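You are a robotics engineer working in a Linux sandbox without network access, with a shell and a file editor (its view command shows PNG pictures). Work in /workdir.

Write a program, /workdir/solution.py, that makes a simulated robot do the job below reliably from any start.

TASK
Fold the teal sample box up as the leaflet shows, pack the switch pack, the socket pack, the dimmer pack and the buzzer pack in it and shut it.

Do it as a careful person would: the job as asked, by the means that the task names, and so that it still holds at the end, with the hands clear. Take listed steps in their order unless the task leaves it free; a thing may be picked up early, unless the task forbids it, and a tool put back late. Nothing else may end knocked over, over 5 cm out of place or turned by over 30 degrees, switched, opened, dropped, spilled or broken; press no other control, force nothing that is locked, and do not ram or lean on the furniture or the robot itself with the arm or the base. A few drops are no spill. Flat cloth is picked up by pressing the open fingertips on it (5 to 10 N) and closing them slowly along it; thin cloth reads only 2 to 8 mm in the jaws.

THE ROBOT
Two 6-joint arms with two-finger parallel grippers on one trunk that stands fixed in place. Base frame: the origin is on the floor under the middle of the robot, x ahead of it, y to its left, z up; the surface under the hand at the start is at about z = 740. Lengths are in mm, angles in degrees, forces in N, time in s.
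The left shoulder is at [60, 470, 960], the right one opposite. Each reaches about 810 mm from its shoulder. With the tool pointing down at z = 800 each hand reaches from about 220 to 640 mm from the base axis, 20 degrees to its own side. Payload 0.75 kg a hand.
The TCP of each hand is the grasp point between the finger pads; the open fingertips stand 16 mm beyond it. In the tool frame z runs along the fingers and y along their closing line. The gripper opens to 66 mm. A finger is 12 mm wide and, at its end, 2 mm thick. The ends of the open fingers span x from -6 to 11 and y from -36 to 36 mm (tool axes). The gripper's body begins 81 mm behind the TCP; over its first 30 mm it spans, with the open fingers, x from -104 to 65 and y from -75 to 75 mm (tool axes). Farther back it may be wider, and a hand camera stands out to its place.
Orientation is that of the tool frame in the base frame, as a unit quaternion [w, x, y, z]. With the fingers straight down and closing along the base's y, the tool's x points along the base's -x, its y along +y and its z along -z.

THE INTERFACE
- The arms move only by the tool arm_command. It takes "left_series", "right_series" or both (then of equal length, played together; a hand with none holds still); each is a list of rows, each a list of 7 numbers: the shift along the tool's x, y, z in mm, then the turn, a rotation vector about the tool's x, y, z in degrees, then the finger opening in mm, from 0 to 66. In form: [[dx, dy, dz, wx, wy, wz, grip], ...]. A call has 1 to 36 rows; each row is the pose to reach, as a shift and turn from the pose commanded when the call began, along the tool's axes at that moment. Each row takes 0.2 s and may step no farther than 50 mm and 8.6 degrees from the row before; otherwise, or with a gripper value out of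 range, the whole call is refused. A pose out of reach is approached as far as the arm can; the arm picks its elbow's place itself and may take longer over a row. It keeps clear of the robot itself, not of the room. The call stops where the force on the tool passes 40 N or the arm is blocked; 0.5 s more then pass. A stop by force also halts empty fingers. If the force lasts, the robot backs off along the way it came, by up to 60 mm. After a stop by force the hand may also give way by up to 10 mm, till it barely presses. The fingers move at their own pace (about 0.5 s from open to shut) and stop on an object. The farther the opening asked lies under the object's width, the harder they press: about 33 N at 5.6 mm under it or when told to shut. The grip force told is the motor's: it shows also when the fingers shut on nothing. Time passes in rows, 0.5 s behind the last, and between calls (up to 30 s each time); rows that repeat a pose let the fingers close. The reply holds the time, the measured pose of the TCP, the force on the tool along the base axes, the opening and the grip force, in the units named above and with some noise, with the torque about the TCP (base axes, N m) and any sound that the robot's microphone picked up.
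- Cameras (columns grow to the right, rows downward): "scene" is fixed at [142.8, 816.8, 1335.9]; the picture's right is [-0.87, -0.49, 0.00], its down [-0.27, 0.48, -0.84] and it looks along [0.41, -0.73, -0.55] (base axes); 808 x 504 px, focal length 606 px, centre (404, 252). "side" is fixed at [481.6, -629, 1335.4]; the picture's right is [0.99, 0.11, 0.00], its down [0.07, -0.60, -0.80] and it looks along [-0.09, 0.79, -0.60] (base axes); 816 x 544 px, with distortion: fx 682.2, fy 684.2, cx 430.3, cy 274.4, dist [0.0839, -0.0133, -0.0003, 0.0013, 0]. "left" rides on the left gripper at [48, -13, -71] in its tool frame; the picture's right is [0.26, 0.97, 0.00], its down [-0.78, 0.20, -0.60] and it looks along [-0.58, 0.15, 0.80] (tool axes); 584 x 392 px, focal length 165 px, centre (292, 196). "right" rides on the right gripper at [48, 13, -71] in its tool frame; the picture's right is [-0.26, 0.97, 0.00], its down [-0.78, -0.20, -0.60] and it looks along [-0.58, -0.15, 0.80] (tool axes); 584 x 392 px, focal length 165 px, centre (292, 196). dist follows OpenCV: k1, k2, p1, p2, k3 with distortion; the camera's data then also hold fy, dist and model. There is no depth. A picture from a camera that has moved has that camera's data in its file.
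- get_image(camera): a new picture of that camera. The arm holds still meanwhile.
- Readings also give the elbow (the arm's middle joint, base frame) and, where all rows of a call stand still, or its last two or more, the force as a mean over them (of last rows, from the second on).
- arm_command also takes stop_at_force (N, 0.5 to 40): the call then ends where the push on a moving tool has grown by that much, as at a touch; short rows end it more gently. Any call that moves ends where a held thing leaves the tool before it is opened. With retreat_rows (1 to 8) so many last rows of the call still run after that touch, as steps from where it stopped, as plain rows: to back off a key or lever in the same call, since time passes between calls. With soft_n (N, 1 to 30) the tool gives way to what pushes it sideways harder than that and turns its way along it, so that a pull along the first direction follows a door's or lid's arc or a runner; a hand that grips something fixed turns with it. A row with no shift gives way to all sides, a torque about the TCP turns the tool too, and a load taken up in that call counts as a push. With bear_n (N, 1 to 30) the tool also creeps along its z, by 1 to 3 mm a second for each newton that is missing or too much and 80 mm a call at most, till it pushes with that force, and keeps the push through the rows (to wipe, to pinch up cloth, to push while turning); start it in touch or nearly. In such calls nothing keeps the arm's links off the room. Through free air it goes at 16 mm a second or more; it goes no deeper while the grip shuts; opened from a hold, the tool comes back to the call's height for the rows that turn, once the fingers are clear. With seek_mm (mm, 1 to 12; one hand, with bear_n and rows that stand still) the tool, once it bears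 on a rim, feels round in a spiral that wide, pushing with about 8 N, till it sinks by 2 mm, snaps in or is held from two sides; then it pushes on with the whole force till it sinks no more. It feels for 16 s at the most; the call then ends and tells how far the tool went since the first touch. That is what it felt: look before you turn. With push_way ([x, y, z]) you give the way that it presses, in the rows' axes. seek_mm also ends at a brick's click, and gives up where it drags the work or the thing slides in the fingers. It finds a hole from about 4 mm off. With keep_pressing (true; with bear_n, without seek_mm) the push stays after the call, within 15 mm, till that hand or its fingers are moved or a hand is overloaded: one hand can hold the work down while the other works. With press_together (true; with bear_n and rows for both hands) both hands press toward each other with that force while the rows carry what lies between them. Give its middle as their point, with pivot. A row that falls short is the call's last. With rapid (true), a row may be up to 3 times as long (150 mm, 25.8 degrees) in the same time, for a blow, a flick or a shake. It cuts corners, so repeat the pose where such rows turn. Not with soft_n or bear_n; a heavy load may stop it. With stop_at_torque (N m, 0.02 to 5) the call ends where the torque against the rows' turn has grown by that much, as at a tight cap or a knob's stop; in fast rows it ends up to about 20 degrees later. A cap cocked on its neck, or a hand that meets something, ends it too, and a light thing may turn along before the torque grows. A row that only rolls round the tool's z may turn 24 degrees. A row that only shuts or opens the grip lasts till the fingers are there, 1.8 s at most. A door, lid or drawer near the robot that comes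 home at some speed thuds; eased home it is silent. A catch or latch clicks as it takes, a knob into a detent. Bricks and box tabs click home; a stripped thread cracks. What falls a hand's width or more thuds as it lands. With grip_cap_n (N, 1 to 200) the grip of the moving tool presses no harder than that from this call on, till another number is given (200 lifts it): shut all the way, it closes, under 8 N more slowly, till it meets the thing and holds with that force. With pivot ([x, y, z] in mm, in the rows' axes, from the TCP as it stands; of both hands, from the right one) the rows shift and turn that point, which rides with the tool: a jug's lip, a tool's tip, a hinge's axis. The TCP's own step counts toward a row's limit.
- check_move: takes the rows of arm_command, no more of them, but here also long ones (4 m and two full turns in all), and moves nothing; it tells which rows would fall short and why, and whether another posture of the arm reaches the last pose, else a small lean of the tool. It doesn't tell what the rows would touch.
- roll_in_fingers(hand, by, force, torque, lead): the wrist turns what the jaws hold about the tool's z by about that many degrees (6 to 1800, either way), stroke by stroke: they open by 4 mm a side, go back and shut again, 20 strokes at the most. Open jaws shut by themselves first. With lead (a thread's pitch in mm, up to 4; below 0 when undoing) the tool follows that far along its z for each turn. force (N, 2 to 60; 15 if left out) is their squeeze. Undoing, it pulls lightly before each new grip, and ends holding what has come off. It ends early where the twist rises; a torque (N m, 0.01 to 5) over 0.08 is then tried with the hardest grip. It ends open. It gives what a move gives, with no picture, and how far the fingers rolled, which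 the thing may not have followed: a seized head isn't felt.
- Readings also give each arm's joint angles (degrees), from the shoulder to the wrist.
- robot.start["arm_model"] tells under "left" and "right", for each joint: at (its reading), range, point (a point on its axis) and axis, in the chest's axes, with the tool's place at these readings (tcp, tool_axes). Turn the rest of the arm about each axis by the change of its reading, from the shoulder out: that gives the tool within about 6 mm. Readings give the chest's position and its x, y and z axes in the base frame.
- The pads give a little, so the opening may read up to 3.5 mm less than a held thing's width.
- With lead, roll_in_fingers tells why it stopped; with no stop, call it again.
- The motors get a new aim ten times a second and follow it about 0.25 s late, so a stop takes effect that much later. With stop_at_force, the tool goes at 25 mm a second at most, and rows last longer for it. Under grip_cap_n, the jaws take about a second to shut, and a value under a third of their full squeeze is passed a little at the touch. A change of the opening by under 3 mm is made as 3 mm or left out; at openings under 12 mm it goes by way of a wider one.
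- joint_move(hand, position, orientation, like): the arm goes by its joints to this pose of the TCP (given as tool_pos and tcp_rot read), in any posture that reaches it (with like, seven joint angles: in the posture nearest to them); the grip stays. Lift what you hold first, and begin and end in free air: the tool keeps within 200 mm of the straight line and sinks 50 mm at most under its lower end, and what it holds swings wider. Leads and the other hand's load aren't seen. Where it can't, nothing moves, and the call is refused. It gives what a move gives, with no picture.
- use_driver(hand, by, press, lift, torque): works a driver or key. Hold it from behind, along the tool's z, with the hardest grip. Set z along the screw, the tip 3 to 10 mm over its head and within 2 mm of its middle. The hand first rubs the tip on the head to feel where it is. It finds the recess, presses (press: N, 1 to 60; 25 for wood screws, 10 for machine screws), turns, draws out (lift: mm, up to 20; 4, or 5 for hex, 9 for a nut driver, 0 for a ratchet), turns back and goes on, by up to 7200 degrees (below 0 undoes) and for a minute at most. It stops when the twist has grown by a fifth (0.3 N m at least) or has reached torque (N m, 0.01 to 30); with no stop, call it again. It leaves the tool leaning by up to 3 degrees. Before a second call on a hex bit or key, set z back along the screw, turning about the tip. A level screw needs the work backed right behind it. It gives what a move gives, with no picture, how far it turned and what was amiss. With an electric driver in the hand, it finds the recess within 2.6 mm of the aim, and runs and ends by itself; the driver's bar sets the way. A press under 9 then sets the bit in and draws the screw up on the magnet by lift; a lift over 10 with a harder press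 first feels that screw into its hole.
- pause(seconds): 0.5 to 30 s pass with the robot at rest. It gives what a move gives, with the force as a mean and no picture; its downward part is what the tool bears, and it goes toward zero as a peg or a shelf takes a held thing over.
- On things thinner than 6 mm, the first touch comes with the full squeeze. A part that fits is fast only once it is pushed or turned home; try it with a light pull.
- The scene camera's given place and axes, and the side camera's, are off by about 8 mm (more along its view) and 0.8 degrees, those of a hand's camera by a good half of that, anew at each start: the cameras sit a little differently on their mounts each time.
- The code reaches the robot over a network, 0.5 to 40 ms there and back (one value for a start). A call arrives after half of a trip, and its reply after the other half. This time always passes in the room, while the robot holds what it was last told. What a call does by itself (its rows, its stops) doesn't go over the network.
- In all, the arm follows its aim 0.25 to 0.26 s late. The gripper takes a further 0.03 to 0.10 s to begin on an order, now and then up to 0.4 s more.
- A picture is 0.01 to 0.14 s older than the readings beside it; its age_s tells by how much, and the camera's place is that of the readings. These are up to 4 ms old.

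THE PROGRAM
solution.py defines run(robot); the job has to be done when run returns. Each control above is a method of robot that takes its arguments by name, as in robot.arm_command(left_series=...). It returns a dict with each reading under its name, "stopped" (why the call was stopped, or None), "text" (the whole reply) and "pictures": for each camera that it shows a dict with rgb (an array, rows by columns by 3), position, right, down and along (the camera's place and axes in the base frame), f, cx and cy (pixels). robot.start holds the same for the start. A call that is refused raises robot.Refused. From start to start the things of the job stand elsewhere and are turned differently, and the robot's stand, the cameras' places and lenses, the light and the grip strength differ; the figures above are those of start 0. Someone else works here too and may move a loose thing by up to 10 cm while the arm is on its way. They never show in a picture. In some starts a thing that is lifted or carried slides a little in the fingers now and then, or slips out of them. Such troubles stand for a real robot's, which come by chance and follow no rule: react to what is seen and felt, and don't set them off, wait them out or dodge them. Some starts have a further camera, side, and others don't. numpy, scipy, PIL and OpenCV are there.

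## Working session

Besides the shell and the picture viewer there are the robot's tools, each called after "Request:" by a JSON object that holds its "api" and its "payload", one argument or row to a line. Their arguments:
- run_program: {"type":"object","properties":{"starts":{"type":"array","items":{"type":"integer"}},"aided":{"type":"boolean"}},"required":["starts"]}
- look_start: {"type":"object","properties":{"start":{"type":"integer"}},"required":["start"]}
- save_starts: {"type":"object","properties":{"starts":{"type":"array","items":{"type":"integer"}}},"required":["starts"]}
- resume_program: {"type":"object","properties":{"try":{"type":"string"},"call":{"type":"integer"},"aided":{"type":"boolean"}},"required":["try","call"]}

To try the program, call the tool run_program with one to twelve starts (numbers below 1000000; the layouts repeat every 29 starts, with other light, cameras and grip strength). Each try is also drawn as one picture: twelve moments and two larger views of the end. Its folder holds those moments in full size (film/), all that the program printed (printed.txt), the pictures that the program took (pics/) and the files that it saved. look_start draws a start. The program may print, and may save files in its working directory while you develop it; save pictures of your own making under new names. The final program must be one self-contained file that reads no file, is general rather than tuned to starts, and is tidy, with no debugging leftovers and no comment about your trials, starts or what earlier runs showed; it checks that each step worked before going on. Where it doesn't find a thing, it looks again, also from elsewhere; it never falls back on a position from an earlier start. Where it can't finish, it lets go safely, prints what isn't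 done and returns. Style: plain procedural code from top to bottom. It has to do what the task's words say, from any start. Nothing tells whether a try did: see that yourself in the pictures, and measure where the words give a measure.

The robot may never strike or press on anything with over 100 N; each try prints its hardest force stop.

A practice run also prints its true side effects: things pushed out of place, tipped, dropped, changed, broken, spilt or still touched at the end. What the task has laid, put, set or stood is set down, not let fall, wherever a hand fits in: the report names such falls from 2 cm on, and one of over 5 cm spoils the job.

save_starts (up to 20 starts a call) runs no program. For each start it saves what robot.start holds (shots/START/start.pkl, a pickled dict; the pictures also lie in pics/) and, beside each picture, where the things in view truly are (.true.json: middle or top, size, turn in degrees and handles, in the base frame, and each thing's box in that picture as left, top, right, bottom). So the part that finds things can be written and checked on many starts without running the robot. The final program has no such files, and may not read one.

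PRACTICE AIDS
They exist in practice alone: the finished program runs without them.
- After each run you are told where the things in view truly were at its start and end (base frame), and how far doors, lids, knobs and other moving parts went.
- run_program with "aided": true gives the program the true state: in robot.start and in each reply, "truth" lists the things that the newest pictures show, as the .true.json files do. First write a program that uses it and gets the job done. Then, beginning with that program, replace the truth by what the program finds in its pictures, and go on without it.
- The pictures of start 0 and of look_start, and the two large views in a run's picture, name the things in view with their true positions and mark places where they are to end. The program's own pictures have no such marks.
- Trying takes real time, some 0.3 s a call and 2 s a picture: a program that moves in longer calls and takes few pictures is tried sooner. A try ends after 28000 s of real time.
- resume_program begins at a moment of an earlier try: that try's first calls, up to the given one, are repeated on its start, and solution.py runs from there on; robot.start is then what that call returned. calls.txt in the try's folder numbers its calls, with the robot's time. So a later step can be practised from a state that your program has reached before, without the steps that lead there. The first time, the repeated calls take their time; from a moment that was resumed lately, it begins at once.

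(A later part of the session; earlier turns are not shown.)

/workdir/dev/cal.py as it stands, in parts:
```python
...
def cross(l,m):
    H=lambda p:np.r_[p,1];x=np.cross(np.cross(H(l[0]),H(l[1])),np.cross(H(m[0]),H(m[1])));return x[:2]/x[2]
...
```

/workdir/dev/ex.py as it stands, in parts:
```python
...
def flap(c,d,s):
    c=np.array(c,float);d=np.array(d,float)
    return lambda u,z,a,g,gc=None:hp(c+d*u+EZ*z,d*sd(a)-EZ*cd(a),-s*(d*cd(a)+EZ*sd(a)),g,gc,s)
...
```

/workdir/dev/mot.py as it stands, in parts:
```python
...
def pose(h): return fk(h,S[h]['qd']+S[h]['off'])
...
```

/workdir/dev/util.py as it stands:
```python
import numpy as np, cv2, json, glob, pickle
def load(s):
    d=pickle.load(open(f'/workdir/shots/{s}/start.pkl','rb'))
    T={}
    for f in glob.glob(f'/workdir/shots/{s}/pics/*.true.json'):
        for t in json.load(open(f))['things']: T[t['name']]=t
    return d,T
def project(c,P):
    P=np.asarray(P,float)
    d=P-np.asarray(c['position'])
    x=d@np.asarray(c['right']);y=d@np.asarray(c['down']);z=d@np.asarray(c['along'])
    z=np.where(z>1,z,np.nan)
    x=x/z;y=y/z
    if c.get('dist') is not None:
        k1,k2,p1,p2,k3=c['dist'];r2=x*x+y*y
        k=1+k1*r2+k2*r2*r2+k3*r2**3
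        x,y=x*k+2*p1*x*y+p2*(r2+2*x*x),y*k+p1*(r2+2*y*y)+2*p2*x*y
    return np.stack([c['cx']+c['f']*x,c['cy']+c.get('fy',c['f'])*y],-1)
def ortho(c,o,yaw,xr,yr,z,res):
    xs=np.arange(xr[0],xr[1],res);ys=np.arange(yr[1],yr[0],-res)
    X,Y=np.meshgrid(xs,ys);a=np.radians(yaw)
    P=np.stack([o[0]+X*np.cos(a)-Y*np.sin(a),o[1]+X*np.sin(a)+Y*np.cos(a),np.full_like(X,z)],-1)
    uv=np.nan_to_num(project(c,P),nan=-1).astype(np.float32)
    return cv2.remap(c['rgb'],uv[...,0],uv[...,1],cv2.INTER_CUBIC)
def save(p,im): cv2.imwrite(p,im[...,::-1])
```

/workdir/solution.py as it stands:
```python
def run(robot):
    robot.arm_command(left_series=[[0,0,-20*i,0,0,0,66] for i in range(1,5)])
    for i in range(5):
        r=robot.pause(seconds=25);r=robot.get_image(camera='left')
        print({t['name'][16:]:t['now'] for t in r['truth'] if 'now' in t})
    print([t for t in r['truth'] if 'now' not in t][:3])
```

View /workdir/tmp/a.png

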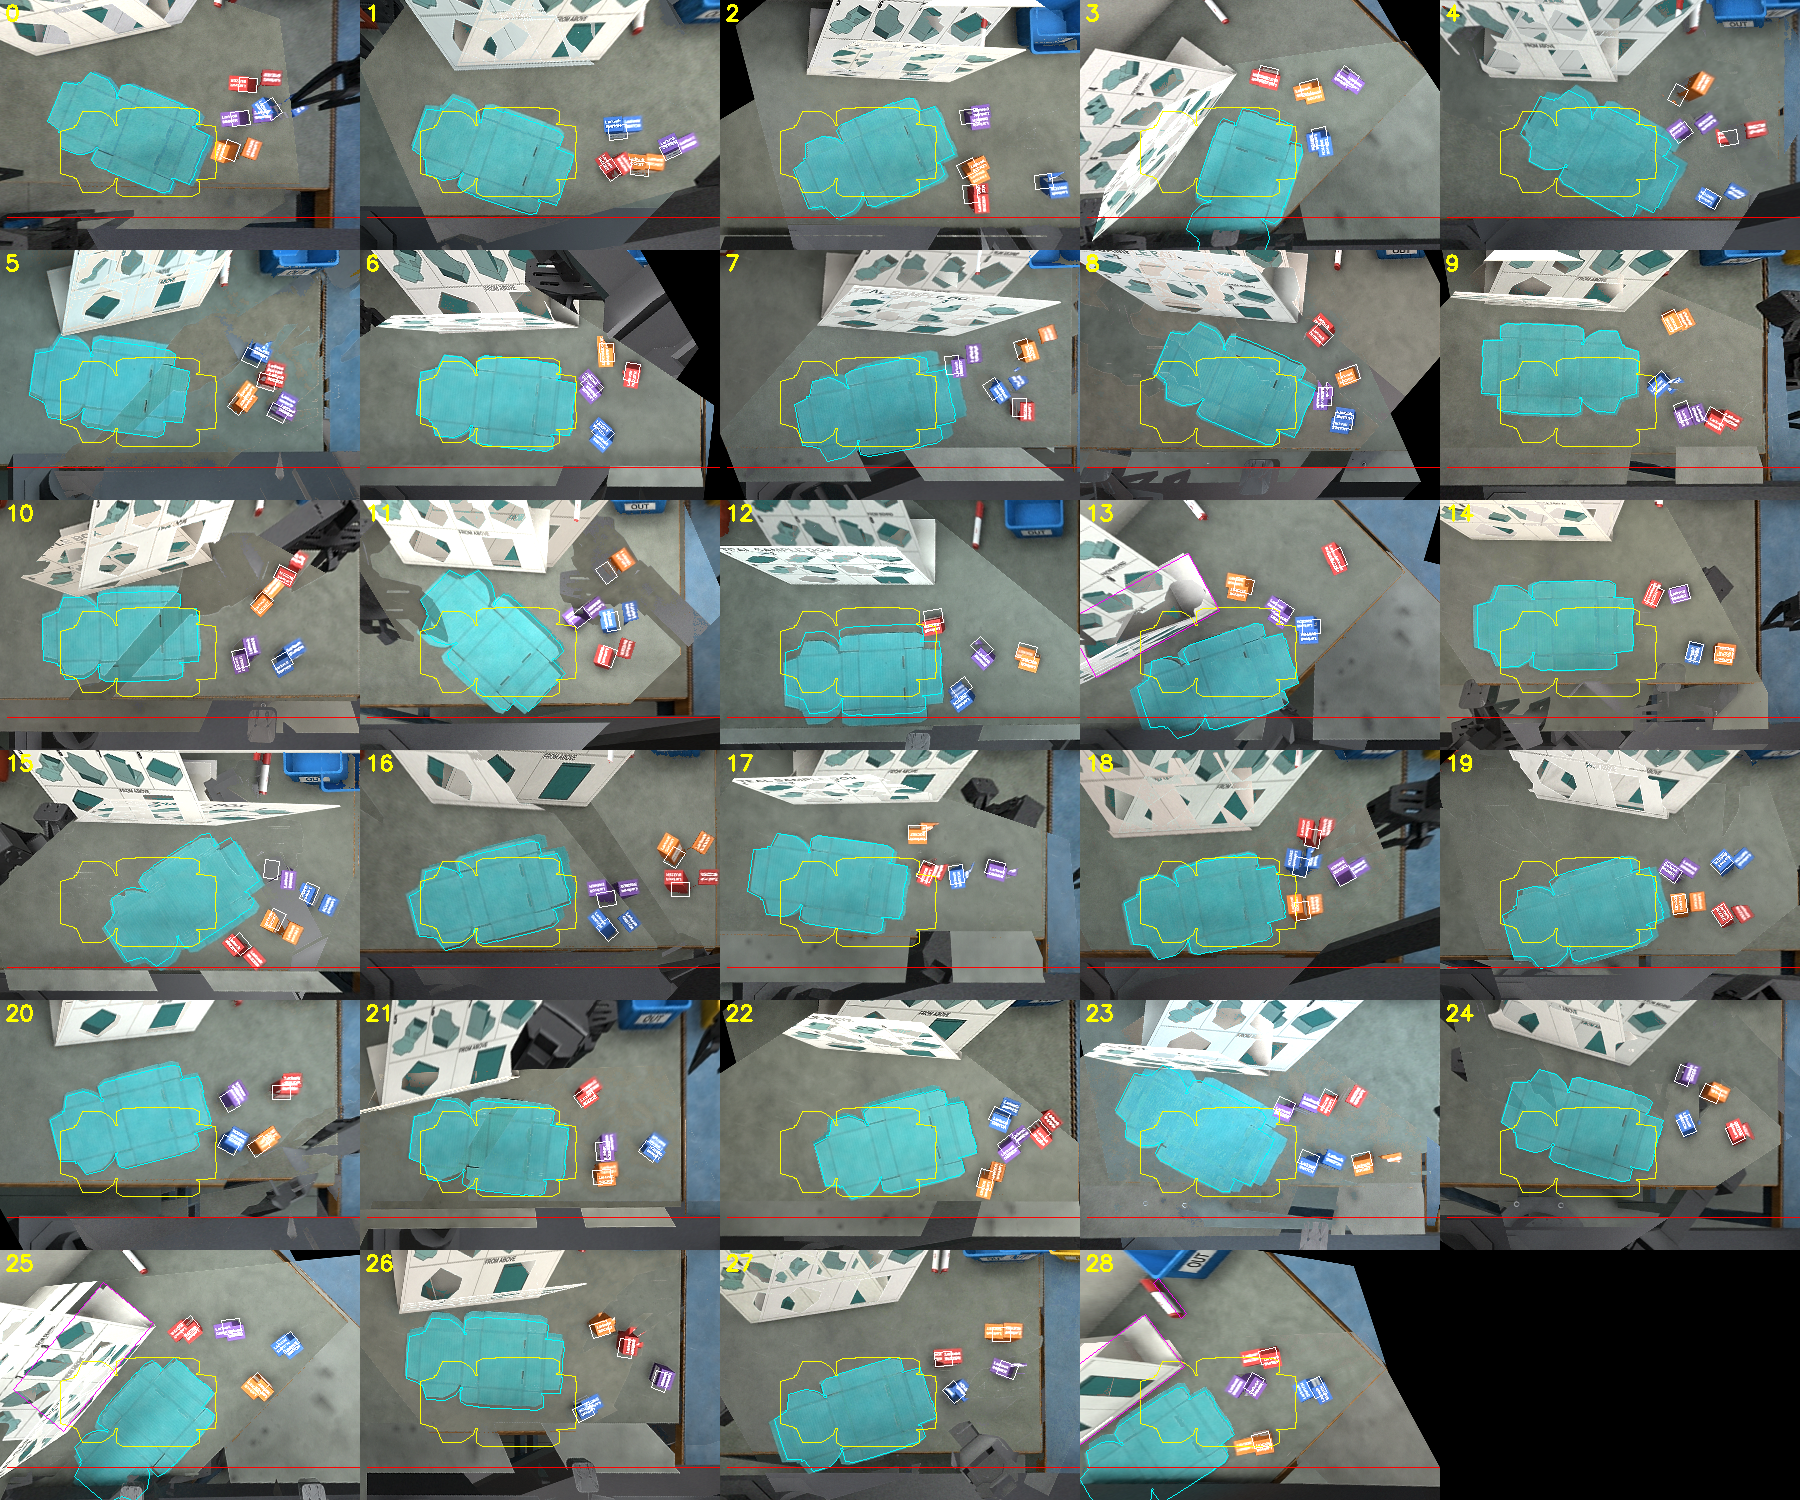

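```bash
mkdir -p /workdir/src && cd /workdir/src
cat > a_base.py <<'E'
"""Fold the teal sample box, pack the four packs in it and shut it.

Lengths are in mm, angles in degrees and forces in N. The box frame has its origin on the table under the middle of
the box's floor, y toward the lid and z up. A pose is (position, rotation, finger opening) of a tool.
"""
import functools
import itertools
import re

import cv2
import numpy as np
from scipy.ndimage import map_coordinates
from scipy.optimize import least_squares
from scipy.spatial.transform import Rotation

S = {}  # all that is known about the robot and the scene, filled in by run()


class GiveUp(Exception):
    """The job cannot go on; the text says why."""


# ---------------------------------------------------------------- geometry

EX, EY, EZ = np.eye(3)
TABLE = 740.0


def sin(a):
    return np.sin(np.radians(a))


def cos(a):
    return np.cos(np.radians(a))


def atan(y, x):
    return np.degrees(np.arctan2(y, x))


def wrap(a):
    return (a + 180) % 360 - 180


def norm(v):
    return np.linalg.norm(v, axis=-1)


def unit(v):
    v = np.asarray(v, float)
    return v / norm(v)[..., None]


def rot(axis, a):
    """Rotation matrices about the coordinate axis 0, 1 or 2."""
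    R = np.zeros(np.shape(a) + (3, 3))
    i, j = (axis + 1) % 3, (axis + 2) % 3
    R[..., axis, axis] = 1
    R[..., i, i] = R[..., j, j] = cos(a)
    R[..., j, i] = sin(a)
    R[..., i, j] = -sin(a)
    return R


def exp_rot(v):
    return Rotation.from_rotvec(np.radians(v)).as_matrix()


def log_rot(R):
    return np.degrees(Rotation.from_matrix(R).as_rotvec())


def frame(z, y):
    """The rotation with this z axis and, as nearly as may be, this y axis."""
    z = unit(z)
    y = unit(y - z * np.dot(y, z))
    return np.column_stack([np.cross(y, z), y, z])


def placed(points, spot):
    """Points of a thing's own frame in the base frame, when it lies on the table at spot = (x, y, yaw)."""
    return np.asarray(points) @ rot(2, spot[2]).T + [spot[0], spot[1], TABLE]


def unplaced(points, spot):
    return (np.asarray(points) - [spot[0], spot[1], TABLE]) @ rot(2, spot[2])


def beyond(polygon, points):
    """How far points lie outside a convex, anticlockwise polygon (below zero inside)."""
    along = unit(np.roll(polygon, -1, 0) - polygon)
    out = np.c_[along[:, 1], -along[:, 0]]
    return (points[..., :2] @ out.T - (polygon * out).sum(1)).max(-1)


def hull(points):
    return cv2.convexHull(np.asarray(points, np.float32)[:, :2].copy())[:, 0].astype(float)


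def cuboid_distance(points, middle, half):
    return norm(np.maximum(np.abs(points - middle) - half, 0))


# ---------------------------------------------------------------- the arms

HANDS = ("left", "right")
OTHER = {"left": "right", "right": "left"}
SIDE = {"left": 1, "right": -1}
SHOULDER = {hand: np.array([60.0, 470 * SIDE[hand], 960]) for hand in HANDS}
UPPER, CRANK, FORE, WRIST = 300.0, 59.55, 300.0, 199.7
JOINT_LOW = np.array([-175, -104, 2, -175, -105, -175.0])
JOINT_HIGH = np.array([175, 70, 178, 175, 126, 175.0])
TIP = np.array([3.8, 0, 16])  # the middle of the fingertips' edge in the tool frame
DOWN = np.diag([-1.0, 1, -1])
# Balls (x, y, z, radius) that cover one finger and the gripper's body with its cameras, in the tool frame.
FINGER = np.array([[3, 2, 8, 7], [1, 7, -12, 13], [0, 13, -34, 20], [0, 17, -58, 26]], float)
BODY = np.array([[0, y, -90, 23] for y in (-60, -30, 0, 30, 60)] + [
    [50, 0, -84, 24], [-90, 0, -120, 34], [-55, 0, -125, 27], [-10, 0, -120, 33], [0, 0, -160, 37], [0, 0, -200, 35]])
RADII = np.r_[FINGER[:, 3], FINGER[:, 3], BODY[:, 3], [31] * 5]
CHEST = (200, 835)  # front and top of the trunk's plate


def forward(hand, q):
    """The tool's position and rotation at joint angles q."""
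    s = SIDE[hand]
    R = rot(2, -s * q[0]) @ rot(1, q[1])
    p = SHOULDER[hand] + R @ [CRANK, 0, UPPER]
    R = R @ rot(1, q[2] - 90)
    p = p + FORE * R[:, 0]
    R = R @ rot(0, -s * q[3]) @ rot(1, q[4]) @ rot(0, -s * q[5])
    return p + WRIST * R[:, 0], R @ rot(1, 90)


def inverse(hand, p, R):
    """Joint angles for any array of tool poses, the wrist's distance from the shoulder, and the elbow's place."""
    s = SIDE[hand]
    d = p - WRIST * R[..., 2] - SHOULDER[hand]
    azimuth, out, stretch = atan(d[..., 1], d[..., 0]), norm(d[..., :2]), norm(d)
    upper = np.hypot(UPPER, CRANK)
    spread = np.arccos(np.clip((upper ** 2 + stretch ** 2 - FORE ** 2) / (2 * upper * stretch), -1, 1))
    rise = atan(d[..., 2], out) + np.degrees(spread)
    lift = 90 - rise - atan(CRANK, UPPER)
    dip = -atan(d[..., 2] - upper * sin(rise), out - upper * cos(rise))
    M = np.swapaxes(rot(2, azimuth) @ rot(1, dip), -1, -2) @ R @ rot(1, -90)
    q = np.stack([-s * azimuth, lift, dip - lift + 90, -s * atan(M[..., 1, 0], -M[..., 2, 0]),
                  np.degrees(np.arccos(np.clip(M[..., 0, 0], -1, 1))), -s * atan(M[..., 0, 1], M[..., 0, 2])], -1)
    elbow = SHOULDER[hand] + upper * np.stack([cos(rise) * cos(azimuth), cos(rise) * sin(azimuth), sin(rise)], -1)
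    return q, stretch, elbow


def jacobian(hand, q, at=np.zeros(3)):
    p, R = forward(hand, q)
    moved = [forward(hand, q + d) for d in 0.01 * np.eye(6)]
    return np.array([np.r_[p1 + R1 @ at - p - R @ at, log_rot(R1 @ R.T)] for p1, R1 in moved]).T / 0.01


def hand_balls(p, R, opening):
    """The middles of the balls that cover a hand, for any array of poses."""
    finger = FINGER[:, :3] + np.asarray(opening)[..., None, None] / 2 * EY
    body = np.broadcast_to(BODY[:, :3], finger.shape[:-2] + (len(BODY), 3))
    return p[..., None, :] + np.concatenate([finger, finger * [1, -1, 1], body], -2) @ np.swapaxes(R, -1, -2)


def arm_balls(hand, p, R, opening):
    """The same with the forearm."""
    wrist, elbow = (p - WRIST * R[..., 2])[..., None, :], inverse(hand, p, R)[2][..., None, :]
    return np.concatenate([hand_balls(p, R, opening), wrist + (elbow - wrist) * np.c_[[.15, .3, .5, .75, 1]]], -2)


def ball_gap(a, b):
    """The least gap between two hands, each given as balls at one or more poses."""
    ra, rb = (np.resize(RADII[:x.shape[-2]], x.size // 3) for x in (a, b))
    a, b = a.reshape(-1, 3), b.reshape(-1, 3)
    square = (a * a).sum(1)[:, None] + (b * b).sum(1) - 2 * a @ b.T
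    return (np.sqrt(np.maximum(square, 0)) - ra[:, None] - rb).min()


def stacked(poses):
    return tuple(np.array(x, float) for x in zip(*poses))


def aim(point, z, y, opening, finger=0, squeeze=0):
    """The pose with tool axes z and y that has the middle between the fingertips, or finger +1 or -1, at point."""
    R = frame(z, np.asarray(y, float))
    return point - R @ (TIP + finger * opening / 2 * EY), R, max(opening - squeeze, 0)


def shifted(pose, by, opening=None):
    return pose[0] + by, pose[1], pose[2] if opening is None else opening


E
cat > c_model.py <<'E'
# ---------------------------------------------------------------- the box and the packs

CARD = 3.0
PACK = np.array([54.0, 42, 30])
PACK_HUES = {"switch pack": 215, "socket pack": 25, "dimmer pack": 275, "buzzer pack": 358}
PACK_PLACES = ([34.5, 26], [-34.5, 26], [34.5, -23], [-34.5, -23])


def both_sides(half):
    return half + [(-x, y) for x, y in half[::-1]]


def blank():
    """The flat blank: name -> (parent, a point on its crease, the way from there across it, its outline)."""
    panels = {
        "floor": (None, (0, 69), (0, -1), both_sides([(84, -69), (84, 69)])),
        "front wall": ("floor", (0, -69), (0, -1), both_sides([(85, -119), (85, -69)])),
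        "wall top": ("front wall", (0, -119), (0, -1), both_sides([(81.5, -126), (81.5, -119)])),
        "inner wall": ("wall top", (0, -126), (0, -1), both_sides([(78.5, -175), (81.5, -126)])),
        "back wall": ("floor", (0, 69), (0, 1), both_sides([(84, 69), (84, 119.4)])),
        "lid": ("back wall", (0, 119.4), (0, 1), both_sides([(79.7, 119.4), (79.7, 247)])),
        "flap": ("lid", (0, 247), (0, 1), both_sides([(75, 247), (63.1, 289)]))}
    ear = [(87.5, 65.7), (132.3, 65.7), (132.3, 102.8), (122.3, 123), (87.5, 123)]
    wing = [(79.7, 124.9), (88.2, 127.1), (95.8, 132), (103.2, 139.5), (112.4, 153), (121.7, 171.2), (121.7, 224.1),
            (79.7, 240.7)]
    for side, s in (("left ", -1), ("right ", 1)):
        panels[side + "side"] = ("floor", (84 * s, 0), (s, 0), [(x * s, y) for x, y in (
            (84, -65.7), (134.2, -65.7), (134.2, 65.7), (84, 65.7))])
        panels[side + "back ear"] = (side + "side", (0, 65.7), (0, 1), [(x * s, y) for x, y in ear])
        panels[side + "front ear"] = (side + "side", (0, -65.7), (0, -1),
                                      [(x * s, -y - 3.5 * (y > 70)) for x, y in ear])
        panels[side + "wing"] = ("lid", (79.7 * s, 197), (s, 0), [(x * s, y) for x, y in wing])
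    return {name: (parent, np.r_[at, CARD / 2], np.r_[way, 0.0], hull(outline))
            for name, (parent, at, way, outline) in panels.items()}


PANELS = blank()
NAMES = list(PANELS)
FLAT = dict.fromkeys(NAMES, 0.0)  # crease angles; that of the floor is its tilt about the back wall's crease


def folded(angles):
    """For each panel the rotation and the shift that take its points from the flat blank to the box frame."""
    moves = {None: (np.eye(3), np.zeros(3))}
    for name, (parent, at, way, _) in PANELS.items():
        R, t = moves[parent]
        turn = rot(0, angles[name] * way[1]) if way[1] else rot(1, -angles[name] * way[0])
        moves[name] = (R @ turn, t + R @ (at - turn @ at))
    return np.array([moves[name][0] for name in NAMES]), np.array([moves[name][1] for name in NAMES])


def rim_samples():
    """Points along all panels' edges: panel, point, outward direction, and whether the edge is a cut one."""
    rows = []
    for i, (name, (_, _, _, outline)) in enumerate(PANELS.items()):
        creases = [(at, way) for child, (parent, at, way, _) in PANELS.items() if parent and name in (child, parent)]
        for a, b in zip(outline, np.roll(outline, -1, 0)):
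            length, along = norm(b - a), unit(b - a)
            cut = not any(max(abs((end - at[:2]) @ way[:2]) for end in (a, b)) < 0.5 for at, way in creases)
            count = int((length - 4) / 5) + 1
            for p in a + along * (2 + (np.arange(count)[:, None] + .5) / count * (length - 4)):
                tab = name == "inner wall" and p[1] < -174 and 27 < abs(p[0]) < 64
                if length > 8 and not tab:
                    rows.append((i, np.r_[p, CARD / 2], [along[1], -along[0], 0], cut))
    return [np.array(column) for column in zip(*rows)]


RIM_PANEL, RIM_POINT, RIM_OUT, RIM_CUT = rim_samples()


def rim(angles):
    """The edge samples in the box frame."""
    R, t = folded(angles)
    return np.einsum("nij,nj->ni", R[RIM_PANEL], RIM_POINT) + t[RIM_PANEL]


def rest_after(angle):
    """Where a crease springs back to after it was folded this far."""
    return max(0.63 * angle - 11, 0)


# ---------------------------------------------------------------- hand poses for each step, in the box frame

def lever_pose(name, way, inset, height, tilt, opening, squeeze=0):
    """One fingertip stands inset from a panel's crease, and the hand tilts so that the other one comes over it."""
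    roll, along = way
    _, at, out, _ = PANELS[name]
    point = at * [1, 1, 0] + along * np.cross(EZ, out) - inset * out + height * EZ
    z, y = out * sin(tilt) - EZ * cos(tilt), out * cos(tilt) + EZ * sin(tilt)
    return aim(point, z, -roll * y, opening, roll, squeeze)


def lever_stroke(length, start, end):
    """The inset and the rows (panel angle, tilt, opening) that fold a panel of this length as far as one grip can."""
    inset = min((63.2 if start < 12 else 61) - length * cos(start) - sin(start) * (1.5 - .114 * length), length + 4)
    along, tilt, bite, rows = np.linspace(1, length, 50), -2.1 if start < 8 else 0, None, []
    for angle in np.arange(start, end + 1):
        x = along * cos(angle) + 1.5 * sin(angle) + inset
        z = along * sin(angle) - 1.5 * cos(angle) - (1 if angle < 12 else 1.5)
        if bite is None:
            bite = max(0, z[-1] * cos(tilt) - x[-1] * sin(tilt))
        elif angle - tilt < 60:
            tilt = atan(z[-1], x[-1]) - np.degrees(np.arcsin(bite / np.hypot(x[-1], z[-1])))
        else:
            tilt += np.clip(min(40, atan(z[33], x[33])) - tilt, -2, 1)
        depth, across = z * cos(tilt) - x * sin(tilt), x * cos(tilt) + z * sin(tilt)
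        rows.append((angle, tilt, (across - .114 * depth)[depth >= min(0, depth.max())].max() - 1))
        if tilt > 41 or (inset < length and across[-1] < 18):
            break
    return inset, rows


def press_pose(way, height=0):
    """Shut fingertips on a point, with the hand leaning toward an azimuth."""
    point, azimuth, lean, roll = way
    R = rot(2, azimuth) @ rot(1, lean) @ DOWN @ rot(2, roll)
    return aim(np.add(point, (height + 5 * sin(lean) * abs(cos(roll))) * EZ), R[:, 2], R[:, 1], 0)


def ear_pose(name, way, angle, opening=0, height=0):
    """A pinch on an ear of an upright side."""
    roll, lean = way
    sx, sy = PANELS[PANELS[name][0]][2][0], PANELS[name][2][1]
    out, face = np.array([-sx * sin(angle), sy * cos(angle), 0]), np.array([sx * cos(angle), sy * sin(angle), 0])
    point = [sx * 85, sy * 65.7, 27 + height] + 42 * out
    return aim(point, out * sin(lean) - EZ * cos(lean), roll * face, opening)


def front_pose(way, y, z, lean, opening=0, finger=0, squeeze=0):
    """Jaws across the front wall, leaning outward; finger 1 is the inner one."""
    roll, x, sway = way
    R = rot(1, sway) @ rot(0, lean)
    return aim(np.array([x, y, z]), -R[:, 2], roll * R[:, 1], opening, roll * finger, squeeze)


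def inner_wall_point(front, top, inner, along):
    """(y, z) of a point on that face of the inner wall which lay on the table."""
    way = [np.array([-cos(a), sin(a)]) for a in (front, front + top, front + top + inner, front + top + inner - 90)]
    return [-69, CARD / 2] + 50 * way[0] + 7 * way[1] + along * way[2] + CARD / 2 * way[3]


def roll_pose(way, slope):
    """The inner finger bears on the inner wall, which points at this slope; the outer one backs the front wall."""
    y, z = inner_wall_point(87, np.interp(slope, [110, 180, 270], [20, 68, 80]),
                            np.interp(slope, [110, 180, 270], [3, 25, 103]), 36)
    lean = np.interp(slope, [110, 160, 200, 250], [30, 34, 20, 2])
    outer = np.interp(slope, [110, 150, 200, 240], [-84, -76, -73.5, -72])
    return front_pose(way, y, max(z, 21), lean, (y - outer) / cos(lean), 1)


def seat_pose(way, height):
    """Open fingertips across the top of the rolled front wall."""
    roll, lean = way
    return aim(np.array([0, -64.5, 54 + height]), EY * sin(lean) - EZ * cos(lean), roll * EX, 50)


def tip_up_pose(way, angle, opening=0, height=0):
    """A pinch on the front wall while the tray is tipped up about the back wall's crease."""
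    p, R, _ = front_pose(way, -65.5, 16 + height, 0)
    at, turn = PANELS["floor"][1], rot(0, -angle)
    return at + turn @ (p - at), turn @ R, opening


def wall_pose(way, opening=0, height=0):
    """A pinch on an upright wall, to slide the box by."""
    name, along, roll, sway = way
    _, at, out, _ = PANELS[name]
    side = np.cross(EZ, out)
    point = at * [1, 1, 0] + along * side + (18 + height) * EZ - out * (3.5 if name == "front wall" else -1)
    return aim(point, -side * sin(sway) - EZ * cos(sway), roll * out, opening)


def lid_pose(way, back, lid, along):
    """The front finger on the outside of the lid, along from its crease."""
    roll, x = way
    point = np.array([x, 69, CARD / 2]) + sum(length * np.array([0, cos(a), sin(a)]) for length, a in (
        (50.4, back), (along, back + lid), (2.5, back + lid - 90)))
    return aim(point, rot(0, -37) @ -EZ, roll * rot(0, -37) @ EY, 60, -roll)


def corner_pose(way, tilt):
    """The rear finger behind the back wall, and the front one tilted down on the lid."""
    roll, x = way
    return aim(np.array([x, 71.5, 38]), rot(0, -tilt) @ -EZ, roll * rot(0, -tilt) @ EY, 60, roll)


def guide_pose(way, y, z):
    """Fingertips in front of the lid's flap."""
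    roll, azimuth = way
    R = rot(2, azimuth) @ rot(1, 45) @ DOWN
    return aim(np.array([0, y, z]), R[:, 2], roll * R[:, 1], 0)


E
cat > e_plan.py <<'E'
# ---------------------------------------------------------------- choosing hands, grips and places

ROOMY, ENOUGH = 12, 4  # the room wanted when a place is chosen, and that needed to go ahead
LENGTH = {"left side": 50.2, "right side": 50.2, "inner wall": 49, "left wing": 42, "right wing": 42, "flap": 42}
SIDES = ["left side", "right side"]
EARS = ["left front ear", "right front ear", "left back ear", "right back ear"]
LID_PARTS = ["left wing", "right wing", "flap"]


def leaflet_distance(points):
    """The distance from the leaflet, whose face leans back."""
    if S["leaflet"] is None:
        return np.full(points.shape[:-1], 999.0)
    return 0.92 * beyond(S["leaflet"], points) + 0.39 * (points[..., 2] - TABLE)


def room(hand, p, R, opening, spare=()):
    """How much room a hand has at poses, toward its joints' limits, the trunk, the table, the leaflet and the packs."""
    q, stretch, _ = inverse(hand, p, R)
    balls = arm_balls(hand, p, R, opening)
    gap = np.hypot(np.maximum(balls[..., 0] - CHEST[0], 0), np.maximum(balls[..., 2] - CHEST[1], 0))
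    gap = np.minimum(gap, leaflet_distance(balls))
    gap[..., 8:] = np.minimum(gap[..., 8:], balls[..., 8:, 2] - TABLE + ROOMY)
    for name, spot in S["packs"].items():
        if name not in spare:
            gap = np.minimum(gap, cuboid_distance(unplaced(balls, spot), PACK * EZ / 2, PACK / 2) + ENOUGH)
    joints = np.minimum(q - JOINT_LOW, JOINT_HIGH - q).min(-1) + ENOUGH
    return np.min([(gap - RADII).min(-1), 601 - stretch, stretch - 230, joints, q[..., 4] - 2], 0), q


def stroke_room(hand, poses, spot, spare=()):
    """The least room along each of many strokes, given in the frame of a thing at spot."""
    p, R, opening = poses
    space, q = room(hand, placed(p, spot), rot(2, spot[2]) @ R, opening, spare)
    return np.where((np.abs(np.diff(q, axis=-2)) > 170).any((-1, -2)), -99, space.min(-1))


def strokes(ways, poses_of, cost_of=lambda way: 0):
    ways = list(ways)
    return ways, stacked(stacked(poses_of(way)) for way in ways), np.array([cost_of(way) for way in ways], float)


def presses(points, azimuths, leans):
    """The ways to hold the box down at one of these points, clear of its upright sides."""
    ways = []
    for way in itertools.product(points, azimuths, leans, (0, 90, 180, 270)):
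        balls = hand_balls(*press_pose(way)) * [1, 1, 1]
        balls[:, 0] = np.abs(balls[:, 0])
        if (cuboid_distance(balls, [88, 0, 26], [6, 127, 26]) - RADII[:len(balls)]).min() > 3:
            ways.append(way)
    return strokes(ways, lambda way: [press_pose(way), press_pose(way, 50)], lambda way: way[2] / 10)


@functools.cache
def choices(step):
    """For a step: the working hand's strokes, the helping hand's, and the gaps between the two hands."""
    rolls, helping = (1, -1), None
    if step in LENGTH:
        deep, along = LENGTH[step] + 4, (0, 30, -30) if "side" in step or step == "flap" else (0,)
        working = strokes(itertools.product(rolls, along), lambda way: [
            lever_pose(step, way, inset, height, tilt, opening) for inset, height, tilt, opening in (
                (deep, 70, 0, 66), (67 - deep, 4, -2, 66), (67 - deep, 4, 20, 62), (67 - deep, 4, 41, 56),
                (deep if step != "inner wall" else 18, 4, 38, 35))], lambda way: abs(way[1]) / 10)
    elif step in EARS:
        working = strokes(itertools.product(rolls, (0, 12)), lambda way: [ear_pose(step, way, 0, 36, 60)] + [
            ear_pose(step, way, angle) for angle in range(0, 171, 17)], lambda way: way[1] / 3)
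        helping = presses([(x, y, CARD) for x in (-55, 0, 55) for y in (-158, 0, 105, 200)], range(0, 360, 30),
                          (20, 38))
    elif step == "roll":
        working = strokes(itertools.product(rolls, (0, 30, -30), (0, 10, -10, 20, -20)), lambda way: [
            front_pose(way, -190, 6, 25), front_pose(way, -130, 70, 25)] + [
            roll_pose(way, slope) for slope in (120, 150, 180, 210, 270)] + [front_pose(way, -65.5, 12, 0, 10)],
            lambda way: abs(way[2]) / 3 + abs(way[1]) / 15)
        helping = presses([(x, y, CARD) for x in (-25, 0, 25) for y in (15, 30)], range(45, 136, 15), (25, 33))
    elif step == "seat":
        working = strokes(itertools.product(rolls, (0, 12, -12)), lambda way: [seat_pose(way, 40), seat_pose(way, 0)],
                          lambda way: abs(way[1]) / 3)
    elif step == "tip up":
        working = strokes(itertools.product(rolls, (0, 30, -30), (0, 15, -15)), lambda way: [
            tip_up_pose(way, 0, 34, 60)] + [tip_up_pose(way, angle) for angle in range(0, 97, 16)],
            lambda way: abs(way[2]) / 3 + abs(way[1]) / 15)
    elif step == "lid":
        working = strokes(itertools.product(rolls, (0, 30, -30)), lambda way: [
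            shifted(lid_pose(way, 24, 0, 110), 50 * EY), lid_pose(way, 60, 0, 110), lid_pose(way, 90, 0, 110),
            lid_pose(way, 90, 30, 82), corner_pose(way, 37)], lambda way: abs(way[1]) / 15)
        helping = presses([(x, -66.5, 52) for x in (0, -40, 40)], range(-120, -59, 15), (30, 42))
    else:
        working = strokes(itertools.product(rolls, (0, 30, -30)), lambda way: [
            corner_pose(way, tilt) for tilt in (37, 25)], lambda way: abs(way[1]) / 15)
        helping = strokes(itertools.product(rolls, (-90, -105, -75, -120, -60)), lambda way: [
            guide_pose(way, -105, 80), guide_pose(way, -52, 78), guide_pose(way, -55, 60)],
            lambda way: abs(way[1] + 90) / 10)
    if helping is None:
        return working, None, None
    together = slice(0, 5) if step == "roll" else slice(None)
    gaps = [[ball_gap(a[together], b) for b in hand_balls(*helping[1])] for a in hand_balls(*working[1])]
    return working, helping, np.array(gaps)


def best_way(step, spot, hands=HANDS, least=ENOUGH):
    """(score, room, hand, its way, the other hand's way) for a step with the box at spot, or None."""
    working, helping, gaps = choices(step)
    found = []
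    for hand in hands:
        space = stroke_room(hand, working[1], spot)[:, None]
        if space.max() < least:
            continue
        cost = working[2][:, None]
        if helping:
            space = np.minimum(np.minimum(space, gaps + 6), stroke_room(OTHER[hand], helping[1], spot))
            cost = cost + helping[2]
        score = np.where(space >= least, np.minimum(space, 22) - cost, -np.inf)
        for i, j in zip(*np.unravel_index(np.argsort(-score, None)[:12], score.shape)):
            if space[i, j] < least:
                break
            if helping:
                arms = [arm_balls(h, placed(p[k], spot), rot(2, spot[2]) @ R[k], opening[k])
                        for h, (p, R, opening), k in ((hand, working[1], i), (OTHER[hand], helping[1], j))]
                if ball_gap(arms[0][:5] if step == "roll" else arms[0], arms[1]) + 6 < least:
                    continue
            found.append((score[i, j], space[i, j], hand, working[0][i], helping[0][j] if helping else None))
            break
    return max(found, key=lambda f: f[0], default=None)


E
cat > study.py <<'E'
import sys,time
exec(''.join(open(f).read() for f in ('a_base.py','c_model.py','e_plan.py')))
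S.update(leaflet=None,packs={})
t=time.time()
steps=SIDES+EARS+['inner wall','roll','seat','tip up']+LID_PARTS+['lid','tuck']
for s in steps: c=choices(s);print(s,len(c[0][0]),c[1] and len(c[1][0]),c[2] is not None and np.round(c[2].max()),round(time.time()-t,1))
for yaw in (0,30,-30):
  print('yaw',yaw,' rows x, cols y=320..-40; letters = steps failing: s sides,1-4 ears,i,r,t seat,p,w,l,k')
  for x in range(520,299,-40):
    print(x,*[(''.join(ch for s,ch in zip(steps,'SS1234irtpwwflk') if best_way(s,(x,y,yaw),least=ROOMY) is None) or '.').ljust(9) for y in range(320,-41,-40)])
print(time.time()-t)
E
python3 study.py
```

```text
left side 6 None False 0.0
right side 6 None False 0.0
left front ear 4 794 202.0 0.4
right front ear 4 794 202.0 0.8
left back ear 4 794 170.0 1.3
right back ear 4 794 170.0 1.7
inner wall 2 None False 1.7
roll 30 250 74.0 2.0
seat 6 None False 2.0
tip up 18 None False 2.1
left wing 2 None False 2.1
right wing 2 None False 2.1
flap 6 None False 2.1
lid 6 120 111.0 2.1
tuck 6 10 68.0 2.1
yaw 0  rows x, cols y=320..-40; letters = steps failing: s sides,1-4 ears,i,r,t seat,p,w,l,k
520 S1234rwlk SS1234rwlk SS12irwlk SS124irwlk SS124irwk SS124irtw SS124irtpww SS24itpww SS24ipwwf SS24ipwwf
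480 1234rwlk  1234rwlk  12rwlk    S12irwk   SS12irw   SS24ir    SS24irt   SS24ip    SS24ipww  SS24ipwwf
440 1234rlk   1rwlk     1rlk      1r        2ir       S2ir      SS2i      SS24i     SS24ip    SS24ip   
400 S1rlk     S1rwwlk   S1rk      Sr        Sr        S2ir      SS2i      SS2i      SS24ip    SS4p     
360 S13rwwlk  S1rwwlk   Srww      Srww      Srw       Sirw      S2iw      S2iw      SSpw      S4pw     
320 S13rwwlk  S13rwwk   S13rww    S13rww    S13rww    S13ww     S13iw     S13iw     S13pw     S13pw    
yaw 30  rows x, cols y=320..-40; letters = steps failing: s sides,1-4 ears,i,r,t seat,p,w,l,k
520 1234irlk  1234irlk  1234irlk  1234irlk  SS12irplk SS12irtplk SS124irtpk SS1234itp SS234itpf SS24itpf 
480 1234rwlk  1234irlk  1234irlk  12irlk    12irlk    12irplk   SS123itpl SS23itp   SS24itp   SS24ipf  
440 1234rwwlk 1234rwwlk 1irwwlk   1irwlk    12irwlk   123irwl   23ipwl    SS23itpwl SS2ipwl   SS24ipwl 
400 1234rwwlk 1234rwwlk 1rwwflk   1irwwflk  13irwl    3iwl      23ipwlk   2ipwlk    S2ipwlk   SS2pwlk  
360 S1234rwwflk S13rwwflk S13rwwflk S13irwwfl S13iwwfl  S3iwwfl   S3iwwflk  S23ipwwflk S23pwwflk SS23pwwflk
320 S13rwwflk S13rpwwflk S13rpwwflk S13irpwwflk S3ipwwflk S3ipwwflk S3ipwwflk S23iwwflk S23pwwflk S3pwwflk 
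yaw -30  rows x, cols y=320..-40; letters = steps failing: s sides,1-4 ears,i,r,t seat,p,w,l,k
520 SS1234rpwwlk SS1234rpwwlk SS24rpwwlk SS24rpwwlk SS24irpwwl SS24irpwwfl SS24irtpwwfl SS24irpwwflk SS124irpwwflk SS1234irpwwflk
480 S1234rpwwlk S1234rwwlk SSrwwlk   SS24rwwlk SS24rwwl  SS24irwwl SS24irwwl SS24irwwl SS24ipwwfl SS14ipwwflk
440 S1234rlk  Srlk      Srlk      Srww      SS2rww    SS24rww   SS24irww  SS24iww   SS4iww    SS14ipwwfl
400 1234rlk   Srlk      Srk       Srw       Srw       SS2rw     SS2irww   SS4iww    S4iww     4ww      
360 S12rlk    S12rlk    S12r      S12r      S12rw     S12rw     SS1w      SS14iw    S14iww    S14ww    
320 SS123irplk SS12irk   S12ir     S12ir     S12ir     S12irw    S1irw     S1irw     S14irw    S14irpww 
6.847052335739136
```

```bash
cd /workdir; ls; ls src dev; wc -l src/* dev/*.py
```

```text
dev
pics
runs
shots
solution.py
src
start0
tmp
dev:
cal.py
crop.py
dry.py
e1.py
ex.py
fit1.py
fit2.py
kin.py
lib0.py
maps.py
maps2.py
mk.sh
mont.py
mot.py
plot.py
util.py
v1.py
v2.py
v3.py
v4.py

src:
a_base.py
c_model.py
e_plan.py
study.py
  191 src/a_base.py
  193 src/c_model.py
  125 src/e_plan.py
   11 src/study.py
  105 dev/cal.py
   14 dev/crop.py
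   17 dev/dry.py
   11 dev/e1.py
  169 dev/ex.py
   31 dev/fit1.py
   20 dev/fit2.py
   39 dev/kin.py
   38 dev/lib0.py
   17 dev/maps.py
   18 dev/maps2.py
   14 dev/mont.py
  105 dev/mot.py
   15 dev/plot.py
   25 dev/util.py
   64 dev/v1.py
   20 dev/v2.py
   44 dev/v3.py
   38 dev/v4.py
 1324 total
```

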